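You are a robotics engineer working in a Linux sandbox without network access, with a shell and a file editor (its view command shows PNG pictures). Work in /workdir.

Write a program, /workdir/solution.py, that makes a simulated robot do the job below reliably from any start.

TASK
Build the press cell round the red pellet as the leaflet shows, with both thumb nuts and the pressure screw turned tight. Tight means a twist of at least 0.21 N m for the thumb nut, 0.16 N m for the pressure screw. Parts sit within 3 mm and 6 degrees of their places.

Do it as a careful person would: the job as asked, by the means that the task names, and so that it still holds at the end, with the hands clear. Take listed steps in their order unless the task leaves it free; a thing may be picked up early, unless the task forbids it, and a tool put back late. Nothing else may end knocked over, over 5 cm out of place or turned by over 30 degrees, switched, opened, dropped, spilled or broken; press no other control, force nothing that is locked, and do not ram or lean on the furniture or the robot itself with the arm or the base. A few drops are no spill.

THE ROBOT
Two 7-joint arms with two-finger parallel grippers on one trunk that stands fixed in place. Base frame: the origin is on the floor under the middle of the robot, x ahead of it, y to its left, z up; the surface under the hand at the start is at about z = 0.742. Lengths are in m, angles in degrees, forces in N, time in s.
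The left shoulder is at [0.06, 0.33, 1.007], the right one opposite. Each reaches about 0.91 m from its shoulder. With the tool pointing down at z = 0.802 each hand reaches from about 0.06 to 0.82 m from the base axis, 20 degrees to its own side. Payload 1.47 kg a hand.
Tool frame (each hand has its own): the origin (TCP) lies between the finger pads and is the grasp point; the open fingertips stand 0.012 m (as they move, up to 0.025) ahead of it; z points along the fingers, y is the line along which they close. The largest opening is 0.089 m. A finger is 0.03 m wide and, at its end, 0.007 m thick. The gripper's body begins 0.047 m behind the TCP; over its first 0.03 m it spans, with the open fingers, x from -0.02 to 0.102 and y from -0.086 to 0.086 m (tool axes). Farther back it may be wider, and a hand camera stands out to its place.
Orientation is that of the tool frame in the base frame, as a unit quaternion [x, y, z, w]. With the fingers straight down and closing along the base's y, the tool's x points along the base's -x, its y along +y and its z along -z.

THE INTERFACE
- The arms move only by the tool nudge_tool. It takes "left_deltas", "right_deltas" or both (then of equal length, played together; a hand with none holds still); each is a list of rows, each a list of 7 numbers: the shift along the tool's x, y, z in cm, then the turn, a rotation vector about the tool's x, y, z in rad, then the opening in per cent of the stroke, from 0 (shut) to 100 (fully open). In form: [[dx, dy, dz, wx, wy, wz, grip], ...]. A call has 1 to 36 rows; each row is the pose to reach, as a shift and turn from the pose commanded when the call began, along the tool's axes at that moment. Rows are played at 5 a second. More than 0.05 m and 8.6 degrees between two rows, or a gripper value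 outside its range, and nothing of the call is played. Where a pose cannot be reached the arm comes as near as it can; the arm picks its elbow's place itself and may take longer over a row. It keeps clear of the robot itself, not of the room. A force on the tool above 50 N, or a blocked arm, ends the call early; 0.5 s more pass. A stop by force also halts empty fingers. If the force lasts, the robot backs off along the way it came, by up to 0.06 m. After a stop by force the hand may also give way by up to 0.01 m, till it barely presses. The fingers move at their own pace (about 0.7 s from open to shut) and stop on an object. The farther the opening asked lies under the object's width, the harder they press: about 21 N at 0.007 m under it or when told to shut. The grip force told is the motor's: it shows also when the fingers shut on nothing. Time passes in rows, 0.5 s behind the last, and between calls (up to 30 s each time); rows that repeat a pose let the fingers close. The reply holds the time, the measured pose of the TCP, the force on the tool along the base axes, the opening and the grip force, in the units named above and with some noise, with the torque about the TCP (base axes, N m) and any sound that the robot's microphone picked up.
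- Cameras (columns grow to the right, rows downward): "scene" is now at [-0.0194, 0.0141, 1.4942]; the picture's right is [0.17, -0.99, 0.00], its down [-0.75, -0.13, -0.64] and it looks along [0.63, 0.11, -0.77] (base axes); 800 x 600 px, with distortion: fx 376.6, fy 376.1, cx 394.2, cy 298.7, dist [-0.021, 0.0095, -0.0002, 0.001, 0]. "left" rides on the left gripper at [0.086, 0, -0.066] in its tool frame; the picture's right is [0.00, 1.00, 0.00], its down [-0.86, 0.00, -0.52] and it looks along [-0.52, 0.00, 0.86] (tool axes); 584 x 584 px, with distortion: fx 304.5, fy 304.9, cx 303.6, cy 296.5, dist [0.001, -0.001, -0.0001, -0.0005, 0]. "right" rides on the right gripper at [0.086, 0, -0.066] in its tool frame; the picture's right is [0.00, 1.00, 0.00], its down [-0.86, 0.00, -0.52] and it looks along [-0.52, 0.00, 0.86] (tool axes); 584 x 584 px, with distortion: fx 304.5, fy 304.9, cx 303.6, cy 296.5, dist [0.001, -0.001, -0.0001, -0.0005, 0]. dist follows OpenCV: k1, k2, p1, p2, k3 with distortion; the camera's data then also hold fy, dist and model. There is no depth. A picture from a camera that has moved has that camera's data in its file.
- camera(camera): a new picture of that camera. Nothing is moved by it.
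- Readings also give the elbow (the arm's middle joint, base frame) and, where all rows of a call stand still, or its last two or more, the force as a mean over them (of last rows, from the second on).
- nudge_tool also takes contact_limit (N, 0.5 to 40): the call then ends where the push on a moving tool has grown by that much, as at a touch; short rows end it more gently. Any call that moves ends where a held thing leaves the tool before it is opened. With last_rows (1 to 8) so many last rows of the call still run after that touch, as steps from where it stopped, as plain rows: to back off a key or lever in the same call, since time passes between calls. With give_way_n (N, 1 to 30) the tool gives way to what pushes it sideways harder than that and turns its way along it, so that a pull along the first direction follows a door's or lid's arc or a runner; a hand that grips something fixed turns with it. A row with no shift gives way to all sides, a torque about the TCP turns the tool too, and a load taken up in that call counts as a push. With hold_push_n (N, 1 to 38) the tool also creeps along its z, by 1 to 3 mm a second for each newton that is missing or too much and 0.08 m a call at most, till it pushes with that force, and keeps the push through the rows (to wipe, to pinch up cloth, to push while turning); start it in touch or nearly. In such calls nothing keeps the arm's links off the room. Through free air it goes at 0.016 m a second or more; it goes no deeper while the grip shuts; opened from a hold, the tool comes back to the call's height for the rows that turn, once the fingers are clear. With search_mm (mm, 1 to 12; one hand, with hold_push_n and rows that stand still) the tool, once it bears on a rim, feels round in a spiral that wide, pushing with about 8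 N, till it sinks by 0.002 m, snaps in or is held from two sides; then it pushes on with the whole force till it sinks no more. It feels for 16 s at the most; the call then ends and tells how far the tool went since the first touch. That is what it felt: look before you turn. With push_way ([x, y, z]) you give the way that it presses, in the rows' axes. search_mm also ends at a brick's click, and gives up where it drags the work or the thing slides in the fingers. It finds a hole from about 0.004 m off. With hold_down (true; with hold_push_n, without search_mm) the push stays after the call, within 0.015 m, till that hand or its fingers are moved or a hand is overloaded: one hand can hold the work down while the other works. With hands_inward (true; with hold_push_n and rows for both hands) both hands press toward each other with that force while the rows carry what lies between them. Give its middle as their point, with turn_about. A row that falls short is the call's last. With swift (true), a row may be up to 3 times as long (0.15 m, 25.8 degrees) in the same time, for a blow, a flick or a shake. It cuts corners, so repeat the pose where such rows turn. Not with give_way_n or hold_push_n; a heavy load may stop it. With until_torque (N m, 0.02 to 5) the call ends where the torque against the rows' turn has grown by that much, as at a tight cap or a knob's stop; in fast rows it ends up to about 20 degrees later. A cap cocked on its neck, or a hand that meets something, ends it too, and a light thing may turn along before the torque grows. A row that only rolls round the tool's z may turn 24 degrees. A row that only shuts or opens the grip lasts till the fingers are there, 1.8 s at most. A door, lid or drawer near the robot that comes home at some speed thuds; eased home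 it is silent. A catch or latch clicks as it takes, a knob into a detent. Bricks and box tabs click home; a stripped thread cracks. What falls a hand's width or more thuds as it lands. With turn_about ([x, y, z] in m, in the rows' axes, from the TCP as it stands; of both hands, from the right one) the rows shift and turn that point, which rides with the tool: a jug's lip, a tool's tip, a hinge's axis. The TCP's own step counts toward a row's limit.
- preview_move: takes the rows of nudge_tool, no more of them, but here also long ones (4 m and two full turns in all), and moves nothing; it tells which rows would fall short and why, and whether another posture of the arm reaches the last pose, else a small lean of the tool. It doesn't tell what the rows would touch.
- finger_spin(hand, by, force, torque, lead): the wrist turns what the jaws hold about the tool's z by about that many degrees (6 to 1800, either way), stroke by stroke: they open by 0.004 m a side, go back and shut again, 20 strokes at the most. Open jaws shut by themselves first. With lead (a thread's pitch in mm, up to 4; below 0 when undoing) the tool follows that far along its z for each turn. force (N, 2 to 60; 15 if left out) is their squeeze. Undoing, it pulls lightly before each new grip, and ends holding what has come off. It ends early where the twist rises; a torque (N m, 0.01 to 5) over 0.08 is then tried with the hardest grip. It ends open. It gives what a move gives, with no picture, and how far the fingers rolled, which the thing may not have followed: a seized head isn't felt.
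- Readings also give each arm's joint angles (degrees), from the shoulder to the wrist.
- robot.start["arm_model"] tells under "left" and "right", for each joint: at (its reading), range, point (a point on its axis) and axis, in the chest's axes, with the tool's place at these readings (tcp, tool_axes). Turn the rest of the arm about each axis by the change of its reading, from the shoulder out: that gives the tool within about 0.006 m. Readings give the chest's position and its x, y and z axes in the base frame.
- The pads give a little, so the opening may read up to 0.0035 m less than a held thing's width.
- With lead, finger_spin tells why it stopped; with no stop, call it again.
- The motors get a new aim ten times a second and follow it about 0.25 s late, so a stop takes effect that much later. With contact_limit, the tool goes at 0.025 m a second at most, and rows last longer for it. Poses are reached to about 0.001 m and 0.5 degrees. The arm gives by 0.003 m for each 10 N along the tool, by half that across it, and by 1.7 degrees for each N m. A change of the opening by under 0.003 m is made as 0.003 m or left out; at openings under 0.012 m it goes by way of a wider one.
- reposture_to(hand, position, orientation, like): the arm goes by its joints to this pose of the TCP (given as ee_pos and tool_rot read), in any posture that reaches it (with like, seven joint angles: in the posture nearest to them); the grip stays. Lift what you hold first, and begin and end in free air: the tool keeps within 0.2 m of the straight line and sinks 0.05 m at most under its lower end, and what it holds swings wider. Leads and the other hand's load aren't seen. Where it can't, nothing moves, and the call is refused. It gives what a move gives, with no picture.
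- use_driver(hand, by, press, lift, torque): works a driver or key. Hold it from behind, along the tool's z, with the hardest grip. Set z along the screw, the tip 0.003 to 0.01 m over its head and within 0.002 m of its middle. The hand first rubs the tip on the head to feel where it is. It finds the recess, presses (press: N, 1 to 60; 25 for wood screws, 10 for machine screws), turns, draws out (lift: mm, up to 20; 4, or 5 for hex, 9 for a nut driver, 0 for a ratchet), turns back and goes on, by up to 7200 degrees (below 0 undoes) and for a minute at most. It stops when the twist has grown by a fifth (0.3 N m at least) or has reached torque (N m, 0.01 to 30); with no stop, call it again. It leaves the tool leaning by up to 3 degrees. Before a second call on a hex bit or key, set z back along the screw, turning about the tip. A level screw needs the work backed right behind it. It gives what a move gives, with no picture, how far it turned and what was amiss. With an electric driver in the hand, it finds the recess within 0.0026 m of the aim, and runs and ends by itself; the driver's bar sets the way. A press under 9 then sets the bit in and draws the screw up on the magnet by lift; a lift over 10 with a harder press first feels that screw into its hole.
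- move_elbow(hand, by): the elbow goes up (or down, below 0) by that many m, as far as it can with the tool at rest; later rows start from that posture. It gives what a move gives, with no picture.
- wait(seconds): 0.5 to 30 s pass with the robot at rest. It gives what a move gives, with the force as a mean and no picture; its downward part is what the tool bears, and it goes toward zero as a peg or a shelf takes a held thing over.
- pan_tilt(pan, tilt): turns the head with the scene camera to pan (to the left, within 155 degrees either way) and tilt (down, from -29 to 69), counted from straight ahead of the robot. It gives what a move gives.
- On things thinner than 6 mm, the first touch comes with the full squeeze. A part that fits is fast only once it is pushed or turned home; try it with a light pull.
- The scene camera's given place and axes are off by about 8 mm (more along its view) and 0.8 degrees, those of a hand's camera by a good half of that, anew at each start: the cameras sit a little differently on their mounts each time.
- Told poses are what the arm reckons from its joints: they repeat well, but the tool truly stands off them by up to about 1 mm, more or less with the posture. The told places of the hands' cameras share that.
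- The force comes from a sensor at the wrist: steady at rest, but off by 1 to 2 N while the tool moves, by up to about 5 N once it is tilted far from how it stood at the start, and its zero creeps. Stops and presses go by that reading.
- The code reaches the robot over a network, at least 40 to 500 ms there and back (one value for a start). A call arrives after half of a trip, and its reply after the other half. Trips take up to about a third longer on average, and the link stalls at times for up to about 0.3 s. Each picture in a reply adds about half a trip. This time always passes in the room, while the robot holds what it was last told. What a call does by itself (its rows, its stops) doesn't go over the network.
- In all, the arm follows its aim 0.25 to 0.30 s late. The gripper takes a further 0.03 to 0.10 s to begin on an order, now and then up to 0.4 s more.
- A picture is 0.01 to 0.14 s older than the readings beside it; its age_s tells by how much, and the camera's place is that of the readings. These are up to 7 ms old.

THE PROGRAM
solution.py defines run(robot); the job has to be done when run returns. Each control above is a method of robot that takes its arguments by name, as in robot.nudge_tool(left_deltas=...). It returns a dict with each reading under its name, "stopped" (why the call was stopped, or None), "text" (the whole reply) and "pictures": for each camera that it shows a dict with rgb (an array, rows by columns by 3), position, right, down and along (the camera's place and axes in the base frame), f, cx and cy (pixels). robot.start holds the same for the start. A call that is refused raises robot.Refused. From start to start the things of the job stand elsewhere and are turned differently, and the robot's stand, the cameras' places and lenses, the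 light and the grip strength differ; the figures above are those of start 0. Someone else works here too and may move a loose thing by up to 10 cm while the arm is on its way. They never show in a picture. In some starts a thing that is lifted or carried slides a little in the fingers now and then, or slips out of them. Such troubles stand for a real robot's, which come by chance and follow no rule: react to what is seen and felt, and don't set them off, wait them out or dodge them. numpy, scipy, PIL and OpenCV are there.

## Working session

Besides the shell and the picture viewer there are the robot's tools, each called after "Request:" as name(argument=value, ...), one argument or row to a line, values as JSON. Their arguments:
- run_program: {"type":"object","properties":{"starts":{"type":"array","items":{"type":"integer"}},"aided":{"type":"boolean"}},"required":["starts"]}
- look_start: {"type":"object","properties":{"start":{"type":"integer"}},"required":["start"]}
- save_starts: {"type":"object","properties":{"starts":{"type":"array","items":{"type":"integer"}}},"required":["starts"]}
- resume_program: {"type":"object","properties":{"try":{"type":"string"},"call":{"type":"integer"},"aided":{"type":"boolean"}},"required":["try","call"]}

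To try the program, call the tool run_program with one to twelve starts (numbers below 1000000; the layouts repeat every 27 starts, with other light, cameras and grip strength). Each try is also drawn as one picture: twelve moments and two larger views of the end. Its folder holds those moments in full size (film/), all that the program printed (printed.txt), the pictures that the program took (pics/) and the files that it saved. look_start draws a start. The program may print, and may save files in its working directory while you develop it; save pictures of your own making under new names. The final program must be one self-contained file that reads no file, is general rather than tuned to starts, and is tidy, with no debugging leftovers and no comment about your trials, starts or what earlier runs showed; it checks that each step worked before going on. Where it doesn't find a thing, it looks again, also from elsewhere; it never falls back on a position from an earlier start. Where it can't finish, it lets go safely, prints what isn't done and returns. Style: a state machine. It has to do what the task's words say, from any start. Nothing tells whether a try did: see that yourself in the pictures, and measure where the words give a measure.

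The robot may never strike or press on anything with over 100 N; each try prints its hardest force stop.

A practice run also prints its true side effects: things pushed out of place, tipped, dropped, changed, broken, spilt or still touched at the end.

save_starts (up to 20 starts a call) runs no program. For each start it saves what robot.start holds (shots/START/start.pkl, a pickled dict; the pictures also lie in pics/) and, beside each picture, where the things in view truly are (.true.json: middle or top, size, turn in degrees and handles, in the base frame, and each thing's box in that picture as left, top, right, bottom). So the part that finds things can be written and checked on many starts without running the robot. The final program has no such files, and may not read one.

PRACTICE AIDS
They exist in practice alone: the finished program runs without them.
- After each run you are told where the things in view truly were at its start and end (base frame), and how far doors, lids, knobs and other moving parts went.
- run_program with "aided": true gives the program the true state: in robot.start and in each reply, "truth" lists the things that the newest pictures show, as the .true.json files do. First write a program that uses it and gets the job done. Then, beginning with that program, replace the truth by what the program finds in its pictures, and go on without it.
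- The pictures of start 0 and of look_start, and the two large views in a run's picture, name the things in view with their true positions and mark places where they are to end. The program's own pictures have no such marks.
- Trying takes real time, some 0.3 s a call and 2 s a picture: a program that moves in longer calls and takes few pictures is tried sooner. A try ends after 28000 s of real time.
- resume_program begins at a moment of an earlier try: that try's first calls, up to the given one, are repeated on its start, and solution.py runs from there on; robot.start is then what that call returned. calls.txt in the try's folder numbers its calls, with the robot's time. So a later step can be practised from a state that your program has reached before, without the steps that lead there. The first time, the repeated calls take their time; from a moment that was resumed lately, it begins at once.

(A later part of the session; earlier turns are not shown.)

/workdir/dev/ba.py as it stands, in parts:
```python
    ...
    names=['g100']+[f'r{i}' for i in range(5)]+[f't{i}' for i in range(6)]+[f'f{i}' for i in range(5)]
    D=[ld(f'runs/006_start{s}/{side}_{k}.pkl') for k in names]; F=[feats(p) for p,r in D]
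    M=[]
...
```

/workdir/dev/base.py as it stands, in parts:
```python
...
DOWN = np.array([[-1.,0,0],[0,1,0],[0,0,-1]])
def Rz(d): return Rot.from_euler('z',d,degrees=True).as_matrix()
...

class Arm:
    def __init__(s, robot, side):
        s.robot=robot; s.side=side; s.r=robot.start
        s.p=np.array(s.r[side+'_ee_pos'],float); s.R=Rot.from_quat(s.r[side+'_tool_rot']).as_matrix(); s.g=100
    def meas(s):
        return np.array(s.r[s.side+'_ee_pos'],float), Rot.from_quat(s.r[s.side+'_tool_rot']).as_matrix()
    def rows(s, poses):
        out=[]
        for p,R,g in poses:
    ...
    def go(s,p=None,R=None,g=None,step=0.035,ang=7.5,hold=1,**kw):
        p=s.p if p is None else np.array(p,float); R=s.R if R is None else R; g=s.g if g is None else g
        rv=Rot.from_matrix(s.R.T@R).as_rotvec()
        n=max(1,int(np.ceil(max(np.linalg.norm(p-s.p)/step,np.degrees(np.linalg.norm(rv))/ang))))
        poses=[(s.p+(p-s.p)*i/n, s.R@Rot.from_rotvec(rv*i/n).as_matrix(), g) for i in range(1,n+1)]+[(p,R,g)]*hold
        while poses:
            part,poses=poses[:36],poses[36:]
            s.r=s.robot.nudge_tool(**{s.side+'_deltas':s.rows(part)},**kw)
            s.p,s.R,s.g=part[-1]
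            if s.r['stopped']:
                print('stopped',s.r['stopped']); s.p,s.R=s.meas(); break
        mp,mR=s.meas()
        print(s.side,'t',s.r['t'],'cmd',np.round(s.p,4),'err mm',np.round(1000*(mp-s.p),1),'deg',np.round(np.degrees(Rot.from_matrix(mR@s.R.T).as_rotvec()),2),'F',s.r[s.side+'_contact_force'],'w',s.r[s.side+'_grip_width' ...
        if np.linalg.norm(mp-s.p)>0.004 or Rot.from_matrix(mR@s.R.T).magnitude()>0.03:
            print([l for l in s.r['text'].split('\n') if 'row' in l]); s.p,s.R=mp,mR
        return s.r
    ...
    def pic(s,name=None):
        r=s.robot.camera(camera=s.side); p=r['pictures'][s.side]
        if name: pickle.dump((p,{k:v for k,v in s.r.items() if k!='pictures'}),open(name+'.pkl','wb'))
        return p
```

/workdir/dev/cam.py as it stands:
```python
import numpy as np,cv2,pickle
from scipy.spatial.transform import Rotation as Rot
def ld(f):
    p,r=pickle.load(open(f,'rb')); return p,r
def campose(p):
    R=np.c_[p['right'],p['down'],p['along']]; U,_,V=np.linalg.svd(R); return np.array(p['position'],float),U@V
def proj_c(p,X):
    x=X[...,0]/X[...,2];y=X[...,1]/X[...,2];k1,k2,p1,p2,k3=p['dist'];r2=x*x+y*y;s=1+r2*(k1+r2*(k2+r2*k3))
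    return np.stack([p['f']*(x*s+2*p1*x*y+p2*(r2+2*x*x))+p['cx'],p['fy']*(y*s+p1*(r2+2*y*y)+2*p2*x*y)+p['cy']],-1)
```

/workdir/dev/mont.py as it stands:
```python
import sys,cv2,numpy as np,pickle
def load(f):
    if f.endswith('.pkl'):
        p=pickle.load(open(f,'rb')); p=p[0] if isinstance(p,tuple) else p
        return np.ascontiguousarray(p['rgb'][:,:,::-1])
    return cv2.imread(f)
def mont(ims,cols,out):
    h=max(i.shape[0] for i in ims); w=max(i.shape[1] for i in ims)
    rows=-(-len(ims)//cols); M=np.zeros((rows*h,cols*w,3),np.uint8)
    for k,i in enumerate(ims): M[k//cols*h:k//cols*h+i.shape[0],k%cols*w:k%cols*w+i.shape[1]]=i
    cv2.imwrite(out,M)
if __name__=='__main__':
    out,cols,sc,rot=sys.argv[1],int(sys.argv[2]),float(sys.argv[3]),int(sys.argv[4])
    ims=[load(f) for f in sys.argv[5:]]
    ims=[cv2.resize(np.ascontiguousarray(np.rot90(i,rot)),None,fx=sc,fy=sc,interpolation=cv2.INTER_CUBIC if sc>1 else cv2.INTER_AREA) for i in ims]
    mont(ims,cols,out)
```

```bash
cd /workdir; cat >> dev/cam.py <<'E'
a=np.radians(31.15)
RC=np.array([[0,-np.cos(a),-np.sin(a)],[1,0,0],[0,-np.sin(a),np.cos(a)]]); PC=np.array([0.086,0,-0.066])
def mount(x): return PC+np.asarray(x[:3])/1000, Rot.from_rotvec(np.radians(x[3:6])).as_matrix()@RC
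def unproj(p,uv):
    K=np.array([[p['f'],0,p['cx']],[0,p['fy'],p['cy']],[0,0,1]])
    u=cv2.undistortPoints(np.array(uv,float).reshape(-1,1,2),K,p['dist'])[:,0]
    return np.c_[u,np.ones(len(u))]
def tipz(w): return np.sqrt(0.055**2-(w/2-0.009)**2)-0.04204
def sample(img,uv):
    sh=uv.shape[:-1]; q=uv.reshape(1,-1,2).astype(np.float32)
    o=np.concatenate([cv2.remap(img,q[:,i:i+30000],None,cv2.INTER_CUBIC,borderMode=cv2.BORDER_REPLICATE) for i in range(0,q.shape[1],30000)],1)
    return o.reshape(*sh,-1)
E
python3 - <<'E'
import sys;sys.path.insert(0,'dev')
from cam import *
c,R=mount([6,2.8,0.55,-0.18,-0.76,-0.21])
L={'g100':dict(A=[(447,205),(540,480)],B=[(540,505),(508,632)],C=[(492,645),(445,648)],D=[(440,645),(385,545)],E=[(368,535),(250,325)],F=[(108,205),(0,133)]),
'g50':dict(A=[(1575,315),(1611,540)],B=[(1611,565),(1597,692)],C=[(1582,707),(1542,705)],D=[(1540,700),(1513,615)],E=[(1478,603),(1420,430)],F=[(1338,348),(1112,185)])}
pl={}
for k in L:
    p,r=ld(f'runs/006_start0/left_{k}.pkl'); w=r['left_grip_width']
    for n,pts in L[k].items():
        uv=[(583-((x%900)-1)/3,573-(y-1)/3) for x,y in pts]; d=unproj(p,uv)@R.T
        pl[k,n]=(c-[0,w/2,tipz(w)],d)
for n in 'ABCDEF':
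    (c1,d1),(c2,d2)=pl['g100',n],pl['g50',n]
    N=np.cross(*d1); t=((c1-c2)@N)/(d2@N); print(n,np.round(1000*(c2+t[:,None]*d2),1).tolist())
E
```

```text
A [[-12.6, -0.4, -19.5], [-13.0, -0.6, 12.9]]
B [[-11.7, -0.2, 16.4], [11.8, -0.1, 17.1]]
C [[17.0, 1.0, 14.0], [11.8, 7.8, 19.8]]
D [[16.4, 6.3, 13.3], [16.1, 6.7, -1.2]]
E [[6.9, 13.8, 5.8], [7.7, 13.6, -19.0]]
F [[8.5, 18.4, -28.1], [8.9, 31.5, -41.8]]
```

```bash
cd /workdir; cat >> dev/cam.py <<'E'
def edges(img,uv,nrm,reach,weight=None):
    s=np.arange(-reach-1,reach+1.01,0.5); tan=nrm[:,::-1]*[1,-1]
    pts=uv[:,None,None]+s[None,:,None,None]*nrm[:,None,None]+np.array([-1.,0,1])[None,None,:,None]*tan[:,None,None]
    prof=sample(img,pts).mean(2); g=prof[:,2:]-prof[:,:-2]; s=s[1:-1]
    m=np.linalg.norm(g,axis=-1) if weight is None else g@weight
    pk=(m[:,1:-1]>=m[:,:-2])&(m[:,1:-1]>m[:,2:])
    k=1+np.argmax(pk*m[:,1:-1]*np.exp(-0.5*(s[1:-1]/reach)**2),1); i=np.arange(len(uv))
    a,b,c=m[i,k-1],m[i,k],m[i,k+1]
    off=s[k]+0.25*(a-c)/np.minimum(a-2*b+c,-1e-6)
    return off,b*pk[i,k-1]
E
cat > dev/fing.py <<'E'
import sys;sys.path.insert(0,'dev')
from cam import *
from scipy.optimize import least_squares
# segments in mm, direction so that outside is known through sign
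SEG=np.array([[-14,0,-17,-14,0,10],[-11,0,14,11,0,14],[16,2.5,14.5,16,5.5,14.5],[16,6.5,12,16,6.5,1],[7.3,13.7,2,7.3,13.7,-17],[8.5,19.5,-29.3,8.5,29,-39.2]],float)
NP=[14,10,3,6,10,8]
def model(seg,w):
    P=[];T=[]
    for sg in (1,-1):
        for s,n in zip(seg,NP):
            a,b=s[:3]/1000+[0,w/2,tipz(w)],s[3:]/1000+[0,w/2,tipz(w)]
            P.append((a+(b-a)*np.linspace(0,1,n)[:,None])*[1,sg,1]); T.append(np.tile((b-a)/np.linalg.norm(b-a)*[sg,1,sg],(n,1)))
    return np.vstack(P),np.vstack(T)
def pr(p,x,P):
    c,R=mount(x); return proj_c(p,(P-c)@R)
def nr(p,x,P,T):
    uv=pr(p,x,P); t=pr(p,x,P+1e-4*T)-uv; t/=np.linalg.norm(t,axis=1)[:,None]; return uv,t[:,::-1]*[1,-1]
def coarse(p,w,seg):
    g=np.log(8+cv2.GaussianBlur(p['rgb'].astype(np.float32).mean(2),(0,0),1.0)); P,T=model(seg,w); uv,n=nr(p,np.zeros(6),P,T)
    d=np.arange(-12,12.1,1.0); G=np.stack(np.meshgrid(d,d,d),-1).reshape(-1,3)
    U=proj_c(p,(P[None]-PC-G[:,None]/1000)@RC)
    sc=np.clip((sample(g,U+2*n)-sample(g,U-2*n))[...,0],-0.5,0.5).mean(1); k=np.argmax(sc)
    return np.r_[G[k],0,0,0],sc[k]
def segof(q):
    s=SEG.copy()
    s[0,[0,3]]+=q[0];s[0,[1,4]]+=q[1]; s[1,[1,4]]+=q[2];s[1,[2,5]]+=q[3]; s[2,[0,3]]+=q[4];s[2,[2,5]]+=q[5]
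    s[3,[0,3]]+=q[6];s[3,[1,4]]+=q[7]; s[4,[0,3]]+=q[8];s[4,[1,4]]+=q[9]; s[5,[0,3]]+=q[10]; s[5,2]+=q[11]; s[5,5]+=q[12]
    return s
if __name__=='__main__':
    cams=[(s,side) for s in [0,1,2,5] for side in ['left','right']]
    D=[[ld(f'runs/006_start{s}/{side}_g{g}.pkl') for g in (100,75,50,25)] for s,side in cams]
    D=[[(p,r[side+'_grip_width']) for p,r in d] for d,(s,side) in zip(D,cams)]
    X=[]
    for d in D: x,sc=coarse(*d[0],SEG); print(x,sc); X.append(x)
    z=np.r_[np.ravel(X),np.zeros(13)]
    for reach in (5,3,2,2):
        M=[]
        for i,d in enumerate(D):
            for p,w in d:
                P,T=model(segof(z[-13:]),w); uv,n=nr(p,z[6*i:6*i+6],P,T); off,st=edges(p['rgb'].astype(np.float32),uv,n,reach,np.ones(3)/3)
                M.append((i,p,w,uv+off[:,None]*n,n,st>6))
        def res(z,pri=True):
            o=[(((pr(p,z[6*i:6*i+6],model(segof(z[-13:]),w)[0])-m)*n).sum(1)*ok) for i,p,w,m,n,ok in M]
            return np.r_[np.concatenate(o),0.2*(z[:-13].reshape(-1,6)/[3,3,3,.4,.4,.4]).ravel(),z[-13:]*0.2] if pri else np.array(o)
        z=least_squares(res,z,loss='soft_l1',f_scale=0.3).x
    r=res(z,False); print(np.round(z[:-13].reshape(-1,6),2)); print(np.round(segof(z[-13:]),2)); print('rms',np.round(np.median(np.abs(r),1).reshape(-1,4),2))
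    idx=np.repeat(np.arange(12),NP*2)
    print(np.round([[np.median(r[k::4][:,idx==j]) for j in range(12)] for k in range(4)],2))
    pickle.dump((cams,z[:-13].reshape(-1,6),segof(z[-13:])),open('dev/fing.pkl','wb'))
E
python3 dev/fing.py
```

```text
[ 5.  3. -2.  0.  0.  0.] 0.38519552
[ 3. -2.  0.  0.  0.  0.] 0.42081702
[1. 8. 2. 0. 0. 0.] 0.399003
[-5.  3.  7.  0.  0.  0.] 0.4032879
[ 4. -2.  0.  0.  0.  0.] 0.42712852
[ 2. -4. 12.  0.  0.  0.] 0.39077997
[-1.  4.  9.  0.  0.  0.] 0.3735924
[-5.  3.  7.  0.  0.  0.] 0.36545226
[[ 6.02  3.08 -1.7  -0.17 -0.77 -0.1 ]
 [ 3.53 -2.95 -1.1   0.04  0.11 -0.66]
 [ 1.29  8.74  1.62  0.08 -0.16  0.14]
 [-4.03  2.73  6.85 -0.03 -0.36 -0.11]
 [ 4.42 -0.79  0.57  0.6  -0.54  0.23]
 [ 2.83 -3.5  12.53  0.53 -0.3   0.  ]
 [-1.02  4.17  8.86 -0.48  0.39  0.33]
 [-5.15  2.46  5.99 -0.22  0.18  0.07]]
[[-1.454e+01  3.000e-02 -1.700e+01 -1.454e+01  3.000e-02  1.000e+01]
 [-1.100e+01  5.000e-02  1.447e+01  1.100e+01  5.000e-02  1.447e+01]
 [ 1.527e+01  2.500e+00  1.405e+01  1.527e+01  5.500e+00  1.405e+01]
 [ 1.599e+01  6.920e+00  1.200e+01  1.599e+01  6.920e+00  1.000e+00]
 [ 7.990e+00  1.389e+01  2.000e+00  7.990e+00  1.389e+01 -1.700e+01]
 [ 8.390e+00  1.950e+01 -3.056e+01  8.390e+00  2.900e+01 -4.005e+01]]
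rms [[0.07 0.12 0.14 0.09]
 [0.06 0.14 0.14 0.09]
 [0.08 0.17 0.08 0.18]
 [0.1  0.22 0.07 0.2 ]
 [0.22 0.06 0.28 0.12]
 [0.29 0.13 0.36 0.13]
 [0.1  0.22 0.13 0.11]
 [0.13 0.12 0.1  0.09]]
[[-0.11 -0.08  0.02  0.07  0.05  0.   -0.12 -0.15 -0.07  0.15  0.15  0.  ]
 [ 0.11  0.19  0.07 -0.18 -0.18  0.    0.17  0.22  0.02 -0.16 -0.13  0.  ]
 [ 0.05  0.04  0.12 -0.03 -0.05  0.    0.13  0.08  0.01 -0.01  0.01 -0.02]
 [-0.13 -0.15 -0.02  0.11  0.1   0.03 -0.08 -0.1  -0.09  0.09  0.11  0.04]]
```

```bash
cd /workdir; cat > dev/geo.py <<'E'
import sys;sys.path.insert(0,'dev')
from cam import *
import json
from scipy.optimize import least_squares
cams,X,SEG=pickle.load(open('dev/fing.pkl','rb'))
CAL={c:x-[0,0,2.3,0,0,0] for c,x in zip(cams,X)}
def truth(s):
    T=[]
    for c in ['scene','left','right']: T+=json.load(open(f'shots/{s}/pics/000_{c}.true.json'))['things']
    o={}
    for t in T:
        n=t['name']
        if n in o and o[n]['centre']!=t['centre']: n+='2'
        o[n]=t
    return o
class V:
    def __init__(s,f,side,x,mode='tcp'):
        s.p,s.r=ld(f); c,R=campose(s.p); s.T=R@RC.T; s.tcp=np.array(s.r[side+'_ee_pos']) if mode=='tcp' else c-s.T@PC
        s.img=s.p['rgb'].astype(np.float32); s.set(x)
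    def set(s,x):
        c,R=mount(x); s.c=s.tcp+s.T@c; s.R=s.T@R
    def pr(s,P): return proj_c(s.p,(np.asarray(P)-s.c)@s.R)
def ring(c,r,z,n=72):
    a=np.arange(n)*2*np.pi/n; return np.c_[c[0]+r*np.cos(a),c[1]+r*np.sin(a),np.full(n,z)]
def crop(v,P,half=45,k=5,curves=(),gamma=0.8):
    u=np.round(v.pr(P)).astype(int); im=np.pad(v.p['rgb'],((200,200),(200,200),(0,0)))[u[1]+200-half:u[1]+200+half,u[0]+200-half:u[0]+200+half,::-1]
    im=cv2.resize((255*(im/255.)**gamma).astype(np.uint8),None,fx=k,fy=k,interpolation=cv2.INTER_CUBIC)
    for C in curves:
        for q in (v.pr(C)-u+half+0.5)*k-0.5: cv2.circle(im,tuple(np.round(q).astype(int).tolist()),1,(255,0,255),-1)
    return im[::-1,::-1]
E
python3 - <<'E'
import sys;sys.path.insert(0,'dev')
from geo import *
from mont import mont
T=truth(0)
G={'white insulator':[(18,760),(14,760),(18,746)],'steel anvil':[(6.5,773),(13,758),(13,746)],'beige sleeve':[(12.5,780),(7,780),(16.5,749),(16.5,746)],'blue jacket':[(18.5,770),(13,770),(18.5,746)],'red pellet':[(6.5,756),(6.5,746)],'brass plunger':[(13,777),(13,765)],'black insulator':[(18,760),(9,760),(18,746)],
'thick washer':[(11,757),(4.5,757)],'thumb nut':[(14,761),(4.5,761)],'pressure screw':[(17,796),(17,782)]}
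ims=[]
for n,g in G.items():
    side='right' if n.split()[1] in('washer','nut','screw') else 'left'
    f={'white insulator':'tray0','steel anvil':'tray1','beige sleeve':'tray0','blue jacket':'tray2','red pellet':'tray1','brass plunger':'tray2','black insulator':'tray0'}
    v=V(f'runs/006_start0/{side}_'+{'white insulator':'t3','steel anvil':'t0','beige sleeve':'t3','blue jacket':'t1','red pellet':'t4','brass plunger':'t2','black insulator':'t0','thick washer':'t4','thumb nut':'t0','pressure screw':'t3'}[n]+'.pkl',side,CAL[0,side])
    if n=='pressure screw': v=V('runs/006_start0/right_r2.pkl',side,CAL[0,side])
    c=T[n]['centre']; ims.append(crop(v,c,48,4,[ring(c,r/1000,z/1000,36) for r,z in g]))
mont(ims,5,'/tmp/a.png')
E
```

```text
(no output)
```

View /tmp/a.png

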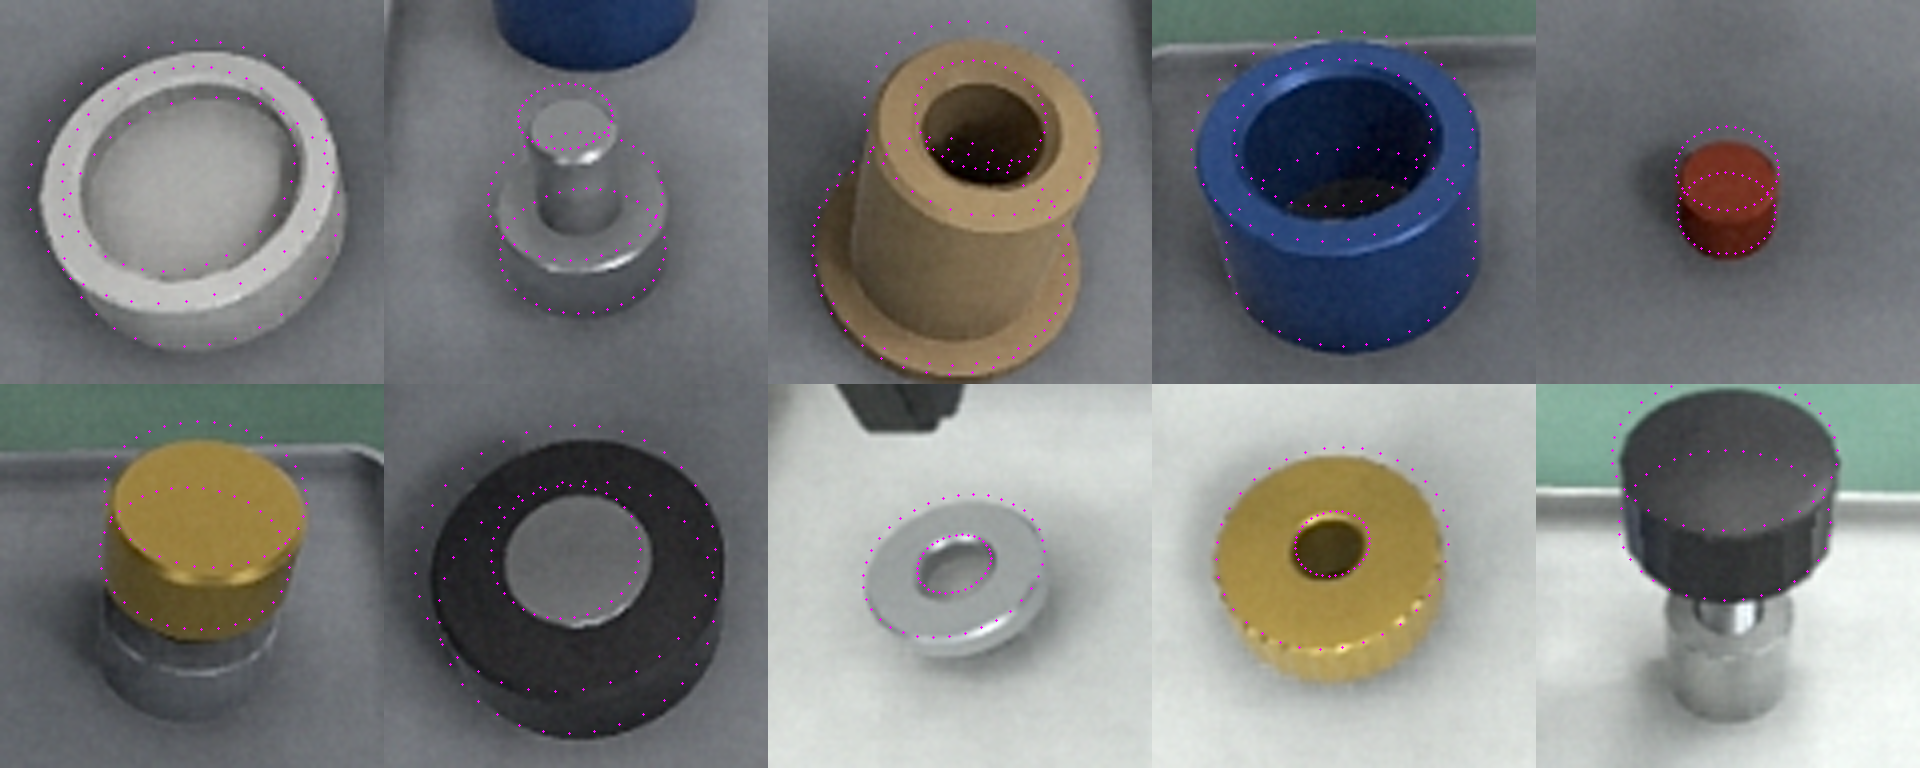

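```bash
cd /workdir; python3 - <<'E'
s=open('dev/base.py').read()
s=s.replace("class Arm:","""def print(*a):
    with open('log.txt','a') as f: f.write(' '.join(str(x) for x in a)+'\\n')
class Arm:""")
s=s.replace("'w',s.r[s.side+'_grip_width'],s.r[s.side+'_joint angles'],list(s.r.get('pictures',{}))","'M',s.r[s.side+'_ft_torque'],'w',s.r[s.side+'_grip_width'],s.r[s.side+'_grip_force']")
open('dev/base.py','w').write(s)
E
cat dev/base.py > solution.py; cat >> solution.py <<'E'

def run(robot):
    L=Arm(robot,'left'); R=Arm(robot,'right')
    T={t['name']:t for t in (robot.start['truth']['things'] if isinstance(robot.start['truth'],dict) else robot.start['truth'])}
    F=np.array(T['press cell frame']['centre']); a=T['press cell frame']['yaw']-180
    u=np.array([np.cos(np.radians(a)),np.sin(np.radians(a)),0]); P=F-0.07*u
    R.go([0.4,-0.35,1.0])
    # fingertip height by touch
    L.go([0.45,0.2,0.80],g=0,hold=5); L.pic('shut')
    L.go([0.45,0.2,0.775]); L.go([0.45,0.2,0.755],step=0.002,contact_limit=3); L.go([0.45,0.2,0.78],g=40,hold=5)
    L.go([0.45,0.2,0.755],step=0.002,contact_limit=3); L.go([0.45,0.2,0.78],g=100,hold=5)
    L.go([0.45,0.2,0.765]); L.go([0.45,0.2,0.745],step=0.002,contact_limit=3); L.go([0.45,0.2,0.93],g=50)
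    L.go([P[0],P[1],0.93],Rz(a+90)@DOWN,g=50)
    L.go([P[0],P[1],0.838]); L.pic('a')
    L.go(g=0,hold=6); L.pic('b')
    for k in range(4): L.go(L.p+[0,0,0.002],hold=4)
    L.pic('c')
    L.go(L.p+[0,0,-0.008],hold=4)
    for k in range(5): L.go(L.p-0.02*u,step=0.005,hold=2)
    L.pic('d')
    for k in range(4): L.go(None,Rz(12)@L.R,ang=3,hold=2)
    L.pic('e')
    L.go(g=50,hold=4); L.go(L.p+[0,0,0.1]); L.pic('f')
E
```

```text
(no output)
```

Request:
run_program(
  starts=[0],
  aided=true,
)

```text
start 0: the program ran to its end; ended at 64 s after 36 calls; force stops 0; side effects: none; picture: runs/007_start0/film.png
truly, at the start (base frame, m): press cell frame middle [0.574, 0.082, 0.809], turned 172.0 degrees; white insulator middle [0.57, 0.316, 0.753], turned -88.0 degrees; steel anvil middle [0.63, 0.379, 0.759], turned -88.0 degrees; beige sleeve middle [0.572, 0.254, 0.763], turned -88.0 degrees; blue jacket middle [0.692, 0.381, 0.758], turned -88.0 degrees; red pellet middle [0.632, 0.317, 0.751], turned -88.0 degrees; brass plunger middle [0.696, 0.257, 0.761], turned -88.0 degrees; black insulator middle [0.568, 0.378, 0.753], turned -88.0 degrees; blue bridge middle [0.71, -0.175, 0.755], turned -91.0 degrees; thick washer middle [0.649, -0.112, 0.755], turned -91.0 degrees; thick washer middle [0.648, -0.174, 0.755], turned -91.0 degrees; thumb nut middle [0.591, -0.111, 0.753], turned 89.0 degrees; thumb nut middle [0.59, -0.173, 0.753], turned 89.0 degrees; pressure screw middle [0.647, -0.236, 0.771], turned 89.0 degrees; white clamp tray middle [0.65, -0.174, 0.753], turned -91.0 degrees; grey piston tray middle [0.632, 0.317, 0.75], turned -88.0 degrees
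truly, at the end (base frame, m): press cell frame middle [0.48, 0.095, 0.809], turned 173.0 degrees; white insulator middle [0.57, 0.316, 0.753], turned -88.0 degrees; steel anvil middle [0.63, 0.379, 0.759], turned -88.0 degrees; beige sleeve middle [0.572, 0.254, 0.763], turned -88.0 degrees; blue jacket middle [0.692, 0.381, 0.758], turned -88.0 degrees; red pellet middle [0.632, 0.317, 0.751], turned -88.0 degrees; black insulator middle [0.568, 0.378, 0.753], turned -88.0 degrees; blue bridge middle [0.71, -0.175, 0.755], turned -91.0 degrees; thick washer middle [0.649, -0.112, 0.755], turned -91.0 degrees; thick washer middle [0.648, -0.174, 0.755], turned -91.0 degrees; thumb nut middle [0.591, -0.111, 0.753], turned 89.0 degrees; thumb nut middle [0.59, -0.173, 0.753], turned 89.0 degrees; pressure screw middle [0.647, -0.236, 0.771], turned 89.0 degrees; grey piston tray middle [0.632, 0.317, 0.75], turned -88.0 degrees; white clamp tray middle [0.65, -0.174, 0.753], turned -91.0 degrees; blue lab t-shirt middle [0.486, -0.721, 0.781], its own corners (two of the hem, then the upper outer ends) [[0.622, -0.765, 0.742], [0.485, -0.739, 0.741], [0.572, -0.644, 0.743], [0.555, -0.8, 0.741]], the middle of its top edge [0.346, -0.712, 0.749], 13% lying open
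```

```bash
cd /workdir; d=$(ls -d runs/* | tail -1); cat $d/log.txt;  python3 dev/mont.py /tmp/a.png 3 1 2 $d/{a,b,c,d,e,f}.pkl
```

```text
right t 2.1 cmd [ 0.4  -0.35  1.  ] err mm [-0.8 -0.7  0. ] deg [ 0.    0.   -0.11] F [-0.5, 0.1, -0.1] M [-0.01, -0.06, 0.0] w 0.0887 0.0
left t 5.5 cmd [0.45 0.2  0.8 ] err mm [-0.2 -0.2 -0.2] deg [ 0.   -0.23  0.11] F [0.2, 0.0, 0.1] M [0.0, 0.04, 0.0] w 0.0 16.0
left t 7.1 cmd [0.45  0.2   0.775] err mm [ 0.1 -0.6  0.2] deg [ 0.11 -0.11  0.11] F [0.2, 0.2, -0.1] M [-0.03, 0.02, -0.01] w 0.0 16.6
stopped stopped in row 7 (left hand): the force on the tool changed by as much as was asked; the commanded pose now lies on the row's line, as far along as the tool got
left t 9.3 cmd [0.4503 0.2    0.7662] err mm [0. 0. 0.] deg [0. 0. 0.] F [0.2, -0.1, 0.5] M [-0.02, 0.03, 0.0] w 0.0 16.5
left t 11.3 cmd [0.45 0.2  0.78] err mm [ 0.  -0.1 -0.5] deg [ 0.   -0.11  0.  ] F [0.1, 0.2, -0.2] M [-0.02, 0.01, -0.01] w 0.036 0.0
stopped stopped in row 9 (left hand): the force on the tool changed by as much as was asked; the commanded pose now lies on the row's line, as far along as the tool got
left t 13.8 cmd [0.4499 0.1998 0.7662] err mm [0. 0. 0.] deg [0. 0. 0.] F [0.1, -0.2, 0.6] M [0.0, 0.01, 0.01] w 0.036 0.0
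left t 15.8 cmd [0.45 0.2  0.78] err mm [ 0.   0.4 -0.6] deg [-0.11 -0.    0.11] F [0.0, 0.0, 0.1] M [0.0, 0.0, -0.01] w 0.0883 0.1
left t 17.0 cmd [0.45  0.2   0.765] err mm [ 0.1  0.6 -0.4] deg [-0.11 -0.    0.11] F [0.1, -0.1, 0.1] M [0.01, 0.03, 0.0] w 0.0883 0.0
stopped stopped in row 8 (left hand): the force on the tool changed by as much as was asked; the commanded pose now lies on the row's line, as far along as the tool got
left t 19.4 cmd [0.4498 0.2    0.754 ] err mm [0. 0. 0.] deg [0. 0. 0.] F [0.1, -0.2, 0.8] M [0.04, 0.06, 0.01] w 0.0887 0.2
left t 21.5 cmd [0.45 0.2  0.93] err mm [ 0.3  0.6 -0.3] deg [-0.11 -0.11 -0.46] F [0.2, 0.0, -0.1] M [0.0, 0.03, 0.0] w 0.045 0.0
left t 24.7 cmd [0.5047 0.0917 0.93  ] err mm [-0.4 -0.2 -0.2] deg [ 0.01  0.16 -0.35] F [0.4, 0.1, 0.1] M [-0.01, 0.07, 0.0] w 0.045 0.1
left t 26.3 cmd [0.5047 0.0917 0.838 ] err mm [ 0.1  0.4 -0.6] deg [ 0.09  0.08 -0.19] F [0.1, 0.2, 0.2] M [-0.04, 0.01, 0.0] w 0.045 0.1
left t 29.4 cmd [0.5047 0.0917 0.838 ] err mm [-0.2  0.3 -0.3] deg [ 0.01  0.16 -0.35] F [-1.0, 0.1, 0.1] M [-0.01, -0.08, -0.02] w 0.0149 21.3
left t 31.6 cmd [0.5047 0.0917 0.84  ] err mm [-0.3  0.3 -2.2] deg [ 0.01  0.16 -0.35] F [0.0, -0.3, -4.9] M [-0.04, 0.05, 0.01] w 0.0149 21.6
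left t 33.4 cmd [0.5047 0.0917 0.842 ] err mm [-0.1  0.4 -3.9] deg [ 0.17  0.15 -0.19] F [1.1, 0.7, -9.4] M [0.0, 0.03, 0.04] w 0.0149 20.8
left t 35.1 cmd [0.5047 0.0917 0.844 ] err mm [ 0.2  0.1 -4. ] deg [ 0.18  0.31 -0.28] F [2.4, -0.2, -11.2] M [0.02, 0.19, -0.02] w 0.0149 20.5
[]
left t 36.9 cmd [0.5049 0.0918 0.842 ] err mm [-0.4  0.3  0.2] deg [0.05 0.65 0.  ] F [0.7, 0.0, -12.2] M [0.07, 0.48, -0.01] w 0.0152 20.8
left t 39.1 cmd [0.5049 0.0918 0.834 ] err mm [-2.5 -0.8  3.8] deg [-0.16  0.01  0.  ] F [-7.3, 1.6, -3.1] M [-0.02, 0.07, 0.0] w 0.0149 20.9
[]
left t 41.3 cmd [0.4826 0.0938 0.8378] err mm [5.9 0.4 0.4] deg [-0.22 -0.8   0.25] F [4.8, 0.1, -7.7] M [-0.03, -0.06, 0.03] w 0.0149 20.7
[]
left t 43.5 cmd [0.4687 0.097  0.8382] err mm [1.1 0.  0.8] deg [0. 0. 0.] F [5.9, -0.2, -6.3] M [-0.06, -0.04, -0.05] w 0.0149 21.3
left t 45.7 cmd [0.4489 0.0998 0.8382] err mm [ 1.3 -0.1  0.8] deg [0. 0. 0.] F [6.5, 0.6, -6.3] M [-0.03, 0.02, 0.07] w 0.0149 21.7
left t 47.9 cmd [0.4291 0.1026 0.8382] err mm [1.3 0.  1.5] deg [0. 0. 0.] F [6.0, 0.2, -6.1] M [0.01, 0.04, -0.04] w 0.0149 21.1
left t 50.0 cmd [0.4093 0.1053 0.8382] err mm [ 1.2 -0.4  2.1] deg [-0.16  0.01 -0.09] F [6.3, -0.7, -6.7] M [0.09, -0.01, 0.06] w 0.0149 21.4
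left t 52.6 cmd [0.4093 0.1053 0.8382] err mm [ 0.8 -1.4  2.1] deg [-0.21  0.01 -0.57] F [5.3, -2.6, -5.2] M [0.01, 0.06, -0.14] w 0.0149 21.1
left t 54.8 cmd [0.4093 0.1053 0.8382] err mm [ 0.7 -1.3  2.4] deg [-0.56 -0.22 -0.29] F [4.6, -2.0, -4.9] M [-0.02, -0.05, -0.02] w 0.0149 20.5
left t 57.0 cmd [0.4093 0.1053 0.8382] err mm [ 0.4 -0.6  2.6] deg [-0.43 -0.25 -0.39] F [4.3, -0.4, -3.5] M [-0.01, 0.0, -0.02] w 0.0149 21.2
left t 59.0 cmd [0.4093 0.1053 0.8382] err mm [ 0.1 -0.5  2.9] deg [-0.36 -0.1  -0.29] F [3.4, -0.1, -1.2] M [0.05, -0.02, -0.08] w 0.0149 20.7
left t 61.6 cmd [0.4093 0.1053 0.8382] err mm [-3.9  0.8  0.7] deg [ 0.04  0.47 -0.13] F [0.3, 0.0, 0.2] M [0.0, 0.04, -0.01] w 0.045 0.0
[]
left t 63.3 cmd [0.4054 0.1061 0.9389] err mm [-0.2  0.1 -0.4] deg [-0.1   0.05  0.  ] F [0.4, -0.3, -0.2] M [0.02, 0.06, -0.01] w 0.045 0.1
```

```bash
cd /workdir; cat >> dev/geo.py <<'E'
def tubehide(P,eye,tubes):
    d=eye-P; d/=np.linalg.norm(d,axis=1)[:,None]
    t=np.r_[np.arange(1.2,12,0.8),np.arange(12,130,3.)]/1000
    Q=P[:,None]+d[:,None]*t[None,:,None]; h=np.zeros(len(P),bool)
    for x,y,ri,ro,z0,z1 in tubes:
        r=np.hypot(Q[...,0]-x,Q[...,1]-y); h|=((r>ri+3e-4*(ri>0)-1e-9)&(r<ro-3e-4)&(Q[...,2]>z0+3e-4)&(Q[...,2]<z1-3e-4)).any(1)
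    return h
def handmask(v,x,w):
    c,R=mount(x); m=np.zeros((584,584),np.uint8)
    B=[(-.016,.017,-.001,.008,-.028,.013),(-.016,.017,-.001,.015,-.03,.003),(-.014,.014,0.0,.022,-.06,-.02),(-.012,.012,0.01,.045,-.075,-.04)]
    for sg in (1,-1):
        for b in B:
            P=np.array([[x_,sg*(y+w/2),z+tipz(w)] for x_ in b[:2] for y in b[2:4] for z in b[4:]])
            cv2.fillConvexPoly(m,cv2.convexHull(proj_c(v.p,(P-c)@R).astype(np.int32)),1)
    m[int(proj_c(v.p,(np.array([.02,0,-.044])-c)@R)[1]):]=1
    m[:4]=1;m[:,:4]=1;m[:,-4:]=1
    return cv2.dilate(m,np.ones((7,7),np.uint8))
E
cat > dev/geo2.py <<'E'
import sys;sys.path.insert(0,'dev')
from geo import *
from mont import mont
G={'white insulator':([(17.7,13.7),(13.9,13.7),(17.8,0.3)],[(0,18,0,8),(13.5,18,8,14)]),
'steel anvil':([(6,26.5),(12.7,11.7),(12.8,0.3)],[(0,13,0,12),(0,6.3,12,27)]),
'beige sleeve':([(12,33.7),(7,32.5),(16.5,3),(16.5,0.3)],[(7,16.5,0,3),(7.5,12.3,3,33.5)]),
'blue jacket':([(18.2,23.7),(13,23.3),(18.2,0.3)],[(13.3,18.3,0,24)]),
'red pellet':([(6.2,9.7),(6.2,0.3)],[(0,6.3,0,10)]),
'brass plunger':([(12.7,30.5),(12.7,19.3)],[(0,13,19,31)]),
'black insulator':([(17.7,13.5),(8.5,14),(17.8,0.3)],[(0,18,0,13.7)]),
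'thick washer':([(10.6,10.7),(4.5,10.7),(10.7,7.3)],[(4.7,10.7,7,11)]),
'thumb nut':([(13.6,14.7),(4.3,14.7),(13.8,5)],[(4.5,13.9,5,15)]),
'pressure screw':([(16.5,49.6),(16.6,36)],[(0,16.8,36,50)]),
'press cell frame':([(18.5,10)],[])}
Z0=0.746
for mode in ['tcp','cam']:
 print(mode)
 views={}
 for s,side in cams:
    for k in [f'r{i}' for i in range(5)]+[f't{i}' for i in range(6)]+[f'f{i}' for i in range(5)]:
        v=V(f'runs/006_start{s}/{side}_{k}.pkl',side,CAL[s,side],mode); v.mask=handmask(v,CAL[s,side],0.0887); v.s=s; v.side=side; v.k=k; views[s,side,k]=v
 obs={}
 for n,(rings,tubes) in G.items():
    side='right' if n.split()[1] in('washer','nut','screw') else 'left'
    vs=[v for v in views.values() if v.side==side and (v.k[0]=='f')==('frame' in n)]
    S=[0,1,2,5]; C={s:np.array(truth(s)[n]['centre'][:2]) for s in S}
    q=np.r_[np.zeros(8),np.ravel(rings),0,0]
    def pts(q,v):
        c=C[v.s]+q[2*S.index(v.s):][:2]/1000+(v.T@[q[-2],q[-1],0])[:2]/1000
        return np.vstack([ring(c,r/1000,Z0+z/1000,48) for r,z in q[8:-2].reshape(-1,2)]),c
    for reach in (4,3,2,1.5):
        M=[]
        for v in vs:
            P,c=pts(q,v); 
            if ((P-v.c)@v.R)[:,2].min()<0.05: continue
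            uv=v.pr(P); t=np.roll(uv.reshape(-1,48,2),-1,1)-np.roll(uv.reshape(-1,48,2),1,1); t=t.reshape(-1,2); t/=np.linalg.norm(t,axis=1)[:,None]; nn=t[:,::-1]*[1,-1]
            ui=np.clip(uv.astype(int),0,583); ok=(v.mask[ui[:,1],ui[:,0]]==0)&~tubehide(P,v.c,[(*c,a/1000,b/1000,Z0+z0/1000,Z0+z1/1000) for a,b,z0,z1 in tubes])
            if ok.sum()<20: continue
            off,st=edges(v.img,uv,nn,reach); M.append((v,uv+off[:,None]*nn,nn,ok&(st>8)))
        res=lambda q:np.concatenate([((v.pr(pts(q,v)[0])-m)*nn).sum(1)[ok] for v,m,nn,ok in M])
        q=least_squares(res,q,loss='cauchy',f_scale=reach/4).x
    print(n,len(M),'med',np.round(np.median(abs(res(q))),2),'rings',np.round(q[8:-2].reshape(-1,2),1).tolist(),'tooloff',np.round(q[-2:],2),'xy',np.round(q[:8],1).tolist())
E
python3 dev/geo2.py
```

```text
tcp
white insulator 44 med 0.28 rings [[18.0, 12.0], [13.5, 11.4], [18.0, -0.5]] tooloff [-0.26  0.  ] xy [-0.5, -0.8, 0.2, 0.6, 0.1, 0.3, -1.3, 0.5]
steel anvil 44 med 0.37 rings [[5.7, 26.0], [12.7, 9.8], [12.9, -0.4]] tooloff [-0.09 -0.06] xy [-0.3, -0.5, 0.4, 0.5, 0.2, 0.9, -1.2, 0.3]
beige sleeve 44 med 0.31 rings [[11.6, 32.7], [6.7, 30.9], [17.0, 2.4], [17.0, 2.4]] tooloff [-0.23 -0.  ] xy [-0.8, -0.7, 0.3, 0.5, 0.9, 0.5, -0.3, 0.5]
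blue jacket 40 med 0.32 rings [[18.9, 22.1], [12.9, 21.3], [18.8, -1.0]] tooloff [-0.13 -0.03] xy [-0.6, -0.7, 0.5, 0.6, 0.0, 0.9, -1.2, 0.2]
red pellet 44 med 0.28 rings [[6.4, 7.8], [6.5, -0.4]] tooloff [-0.16 -0.08] xy [-0.6, -0.0, 0.4, 0.6, 1.0, 0.2, -1.1, 0.5]
brass plunger 36 med 0.28 rings [[12.8, 28.3], [12.8, 17.7]] tooloff [-0.31 -0.  ] xy [-1.2, -0.3, 0.4, 0.3, 0.8, 0.8, -0.4, 0.3]
black insulator 44 med 0.26 rings [[17.9, 11.6], [8.9, 12.5], [17.8, -1.2]] tooloff [-0.37 -0.06] xy [-0.4, -0.9, 0.2, 0.7, 0.2, 0.1, -1.3, 0.7]
thick washer 44 med 0.39 rings [[10.6, 9.9], [5.3, 8.3], [10.4, 8.8]] tooloff [-0.37 -0.01] xy [-0.2, 0.8, 0.3, 0.7, -0.1, 1.0, -0.1, 0.9]
thumb nut 43 med 0.27 rings [[13.4, 13.6], [4.7, 13.0], [13.7, 4.1]] tooloff [-0.37 -0.01] xy [-0.1, 0.9, 0.1, 0.6, -0.2, 0.8, -1.1, 0.2]
pressure screw 42 med 0.38 rings [[16.5, 48.9], [16.5, 35.2]] tooloff [-0.12  0.02] xy [-0.6, 0.8, 0.4, 0.5, 0.1, 0.9, -0.3, 1.2]
press cell frame 20 med 0.24 rings [[19.2, 9.5]] tooloff [-0.04 -0.1 ] xy [-0.8, -0.4, 0.0, 0.3, 0.4, 0.4, -0.1, 0.4]
cam
white insulator 44 med 0.3 rings [[17.9, 12.3], [13.5, 11.7], [17.9, -0.3]] tooloff [ 0.37 -0.03] xy [-1.2, -0.2, -0.5, 0.6, 1.2, 0.3, -1.9, 0.9]
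steel anvil 44 med 0.38 rings [[5.6, 26.2], [12.7, 10.0], [12.9, -0.2]] tooloff [ 0.48 -0.03] xy [-1.0, 0.1, -0.4, 0.6, 1.2, 0.9, -1.8, 0.6]
beige sleeve 44 med 0.32 rings [[11.6, 32.9], [6.7, 31.2], [17.0, 2.7], [17.0, 2.7]] tooloff [ 0.33 -0.01] xy [-1.5, 0.0, -0.6, 0.5, 2.0, 0.5, -0.9, 1.0]
blue jacket 40 med 0.34 rings [[18.9, 22.6], [13.0, 21.6], [18.8, -0.4]] tooloff [ 0.52 -0.03] xy [-1.4, -0.2, -0.5, 0.5, 1.0, 0.8, -2.2, 0.4]
red pellet 44 med 0.28 rings [[6.4, 8.2], [6.4, -0.0]] tooloff [ 0.48 -0.07] xy [-1.4, 0.6, -0.5, 0.6, 2.0, 0.2, -1.8, 0.9]
brass plunger 40 med 0.29 rings [[12.0, 29.5], [12.8, 17.8]] tooloff [ 0.34 -0.13] xy [-1.7, 0.5, -0.5, 0.4, 1.1, 1.2, -0.9, 0.9]
black insulator 44 med 0.26 rings [[17.9, 11.8], [8.9, 12.8], [17.8, -0.8]] tooloff [ 0.32 -0.08] xy [-1.0, -0.4, -0.5, 0.7, 1.3, 0.2, -1.8, 0.9]
thick washer 44 med 0.35 rings [[10.6, 11.3], [5.0, 10.5], [10.7, 7.2]] tooloff [ 0.21 -0.07] xy [-1.5, 0.9, -1.3, 0.1, 1.4, 2.0, -1.7, 0.9]
thumb nut 42 med 0.32 rings [[13.4, 15.1], [4.6, 14.8], [13.7, 5.4]] tooloff [ 0.18 -0.05] xy [-1.5, 1.1, -1.4, 0.1, 1.3, 1.8, -2.6, 0.3]
pressure screw 42 med 0.39 rings [[16.5, 50.0], [16.5, 36.4]] tooloff [0.38 0.02] xy [-2.2, 1.0, -1.3, 0.0, 1.7, 1.6, -1.9, 1.5]
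press cell frame 20 med 0.25 rings [[19.4, 7.3]] tooloff [-0.56 -0.18] xy [-1.4, 0.3, -0.9, 0.3, 1.2, 0.5, -1.0, 0.8]
```

```bash
cd /workdir; cat > dev/geo3.py <<'E'
import sys;sys.path.insert(0,'dev')
from geo import *
from mont import mont
def seg(a,b,n): return np.array(a)+(np.array(b)-np.array(a))*np.linspace(0,1,n)[:,None]
def rect(hx,hy,z): return [seg((-hx+8,s*hy,z),(hx-8,s*hy,z),30) for s in(1,-1)]+[seg((s*hx,-hy+8,z),(s*hx,hy-8,z),10) for s in(1,-1)]
def W(c,yaw,P): return np.array(P)@Rot.from_euler('z',yaw,degrees=True).as_matrix().T/1000+c
ims=[]
T=truth(0); t=T['press cell frame']; c=np.r_[np.array(t['centre'][:2])+[-0.0008,-0.0004],0.7415]
C=rect(90,36,14)+rect(90,36,0)+[ring((0,0),19,14,36),ring((0,0),18.5,11,36)]+[ring((x,0),r,z,16) for x in(-70,70) for r,z in[(8,14),(8,106),(4,134)]]
C=[W(c,t['yaw'],P) for P in C]
v=V('runs/006_start0/left_f2.pkl','left',CAL[0,'left']); 
for P in [(70,0,120),(0,0,14),(-70,0,14)]: ims.append(crop(v,W(c,t['yaw'],P),48,6,C))
t=T['blue bridge']; c=np.r_[np.array(t['centre'][:2])+[-0.0002,0.0008],0.7455]
C=rect(86,16,12)+rect(86,16,0)+[ring((0,0),11,18,24),ring((0,0),6,18,16),ring((0,0),11,12,24)]+[ring((x,0),4.7,12,16) for x in(-70,70)]
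C=[W(c,t['yaw'],P) for P in C]
v=V('runs/006_start0/right_t1.pkl','right',CAL[0,'right']); 
for P in [(-70,0,12),(0,0,14)]: ims.append(crop(v,W(c,t['yaw'],P),48,6,C))
v=V('runs/006_start0/left_f0.pkl','left',CAL[0,'left']); t=T['press cell frame']; c=np.r_[np.array(t['centre'][:2])+[-0.0008,-0.0004],0.7415]
ims.append(crop(v,W(c,t['yaw'],(70,0,120)),72,4,[W(c,t['yaw'],ring((70,0),r,z,16)) for r,z in[(8,14),(8,106),(4,134)]]))
mont(ims,3,'/tmp/a.png')
E
python3 dev/geo3.py
```

```text
(no output)
```

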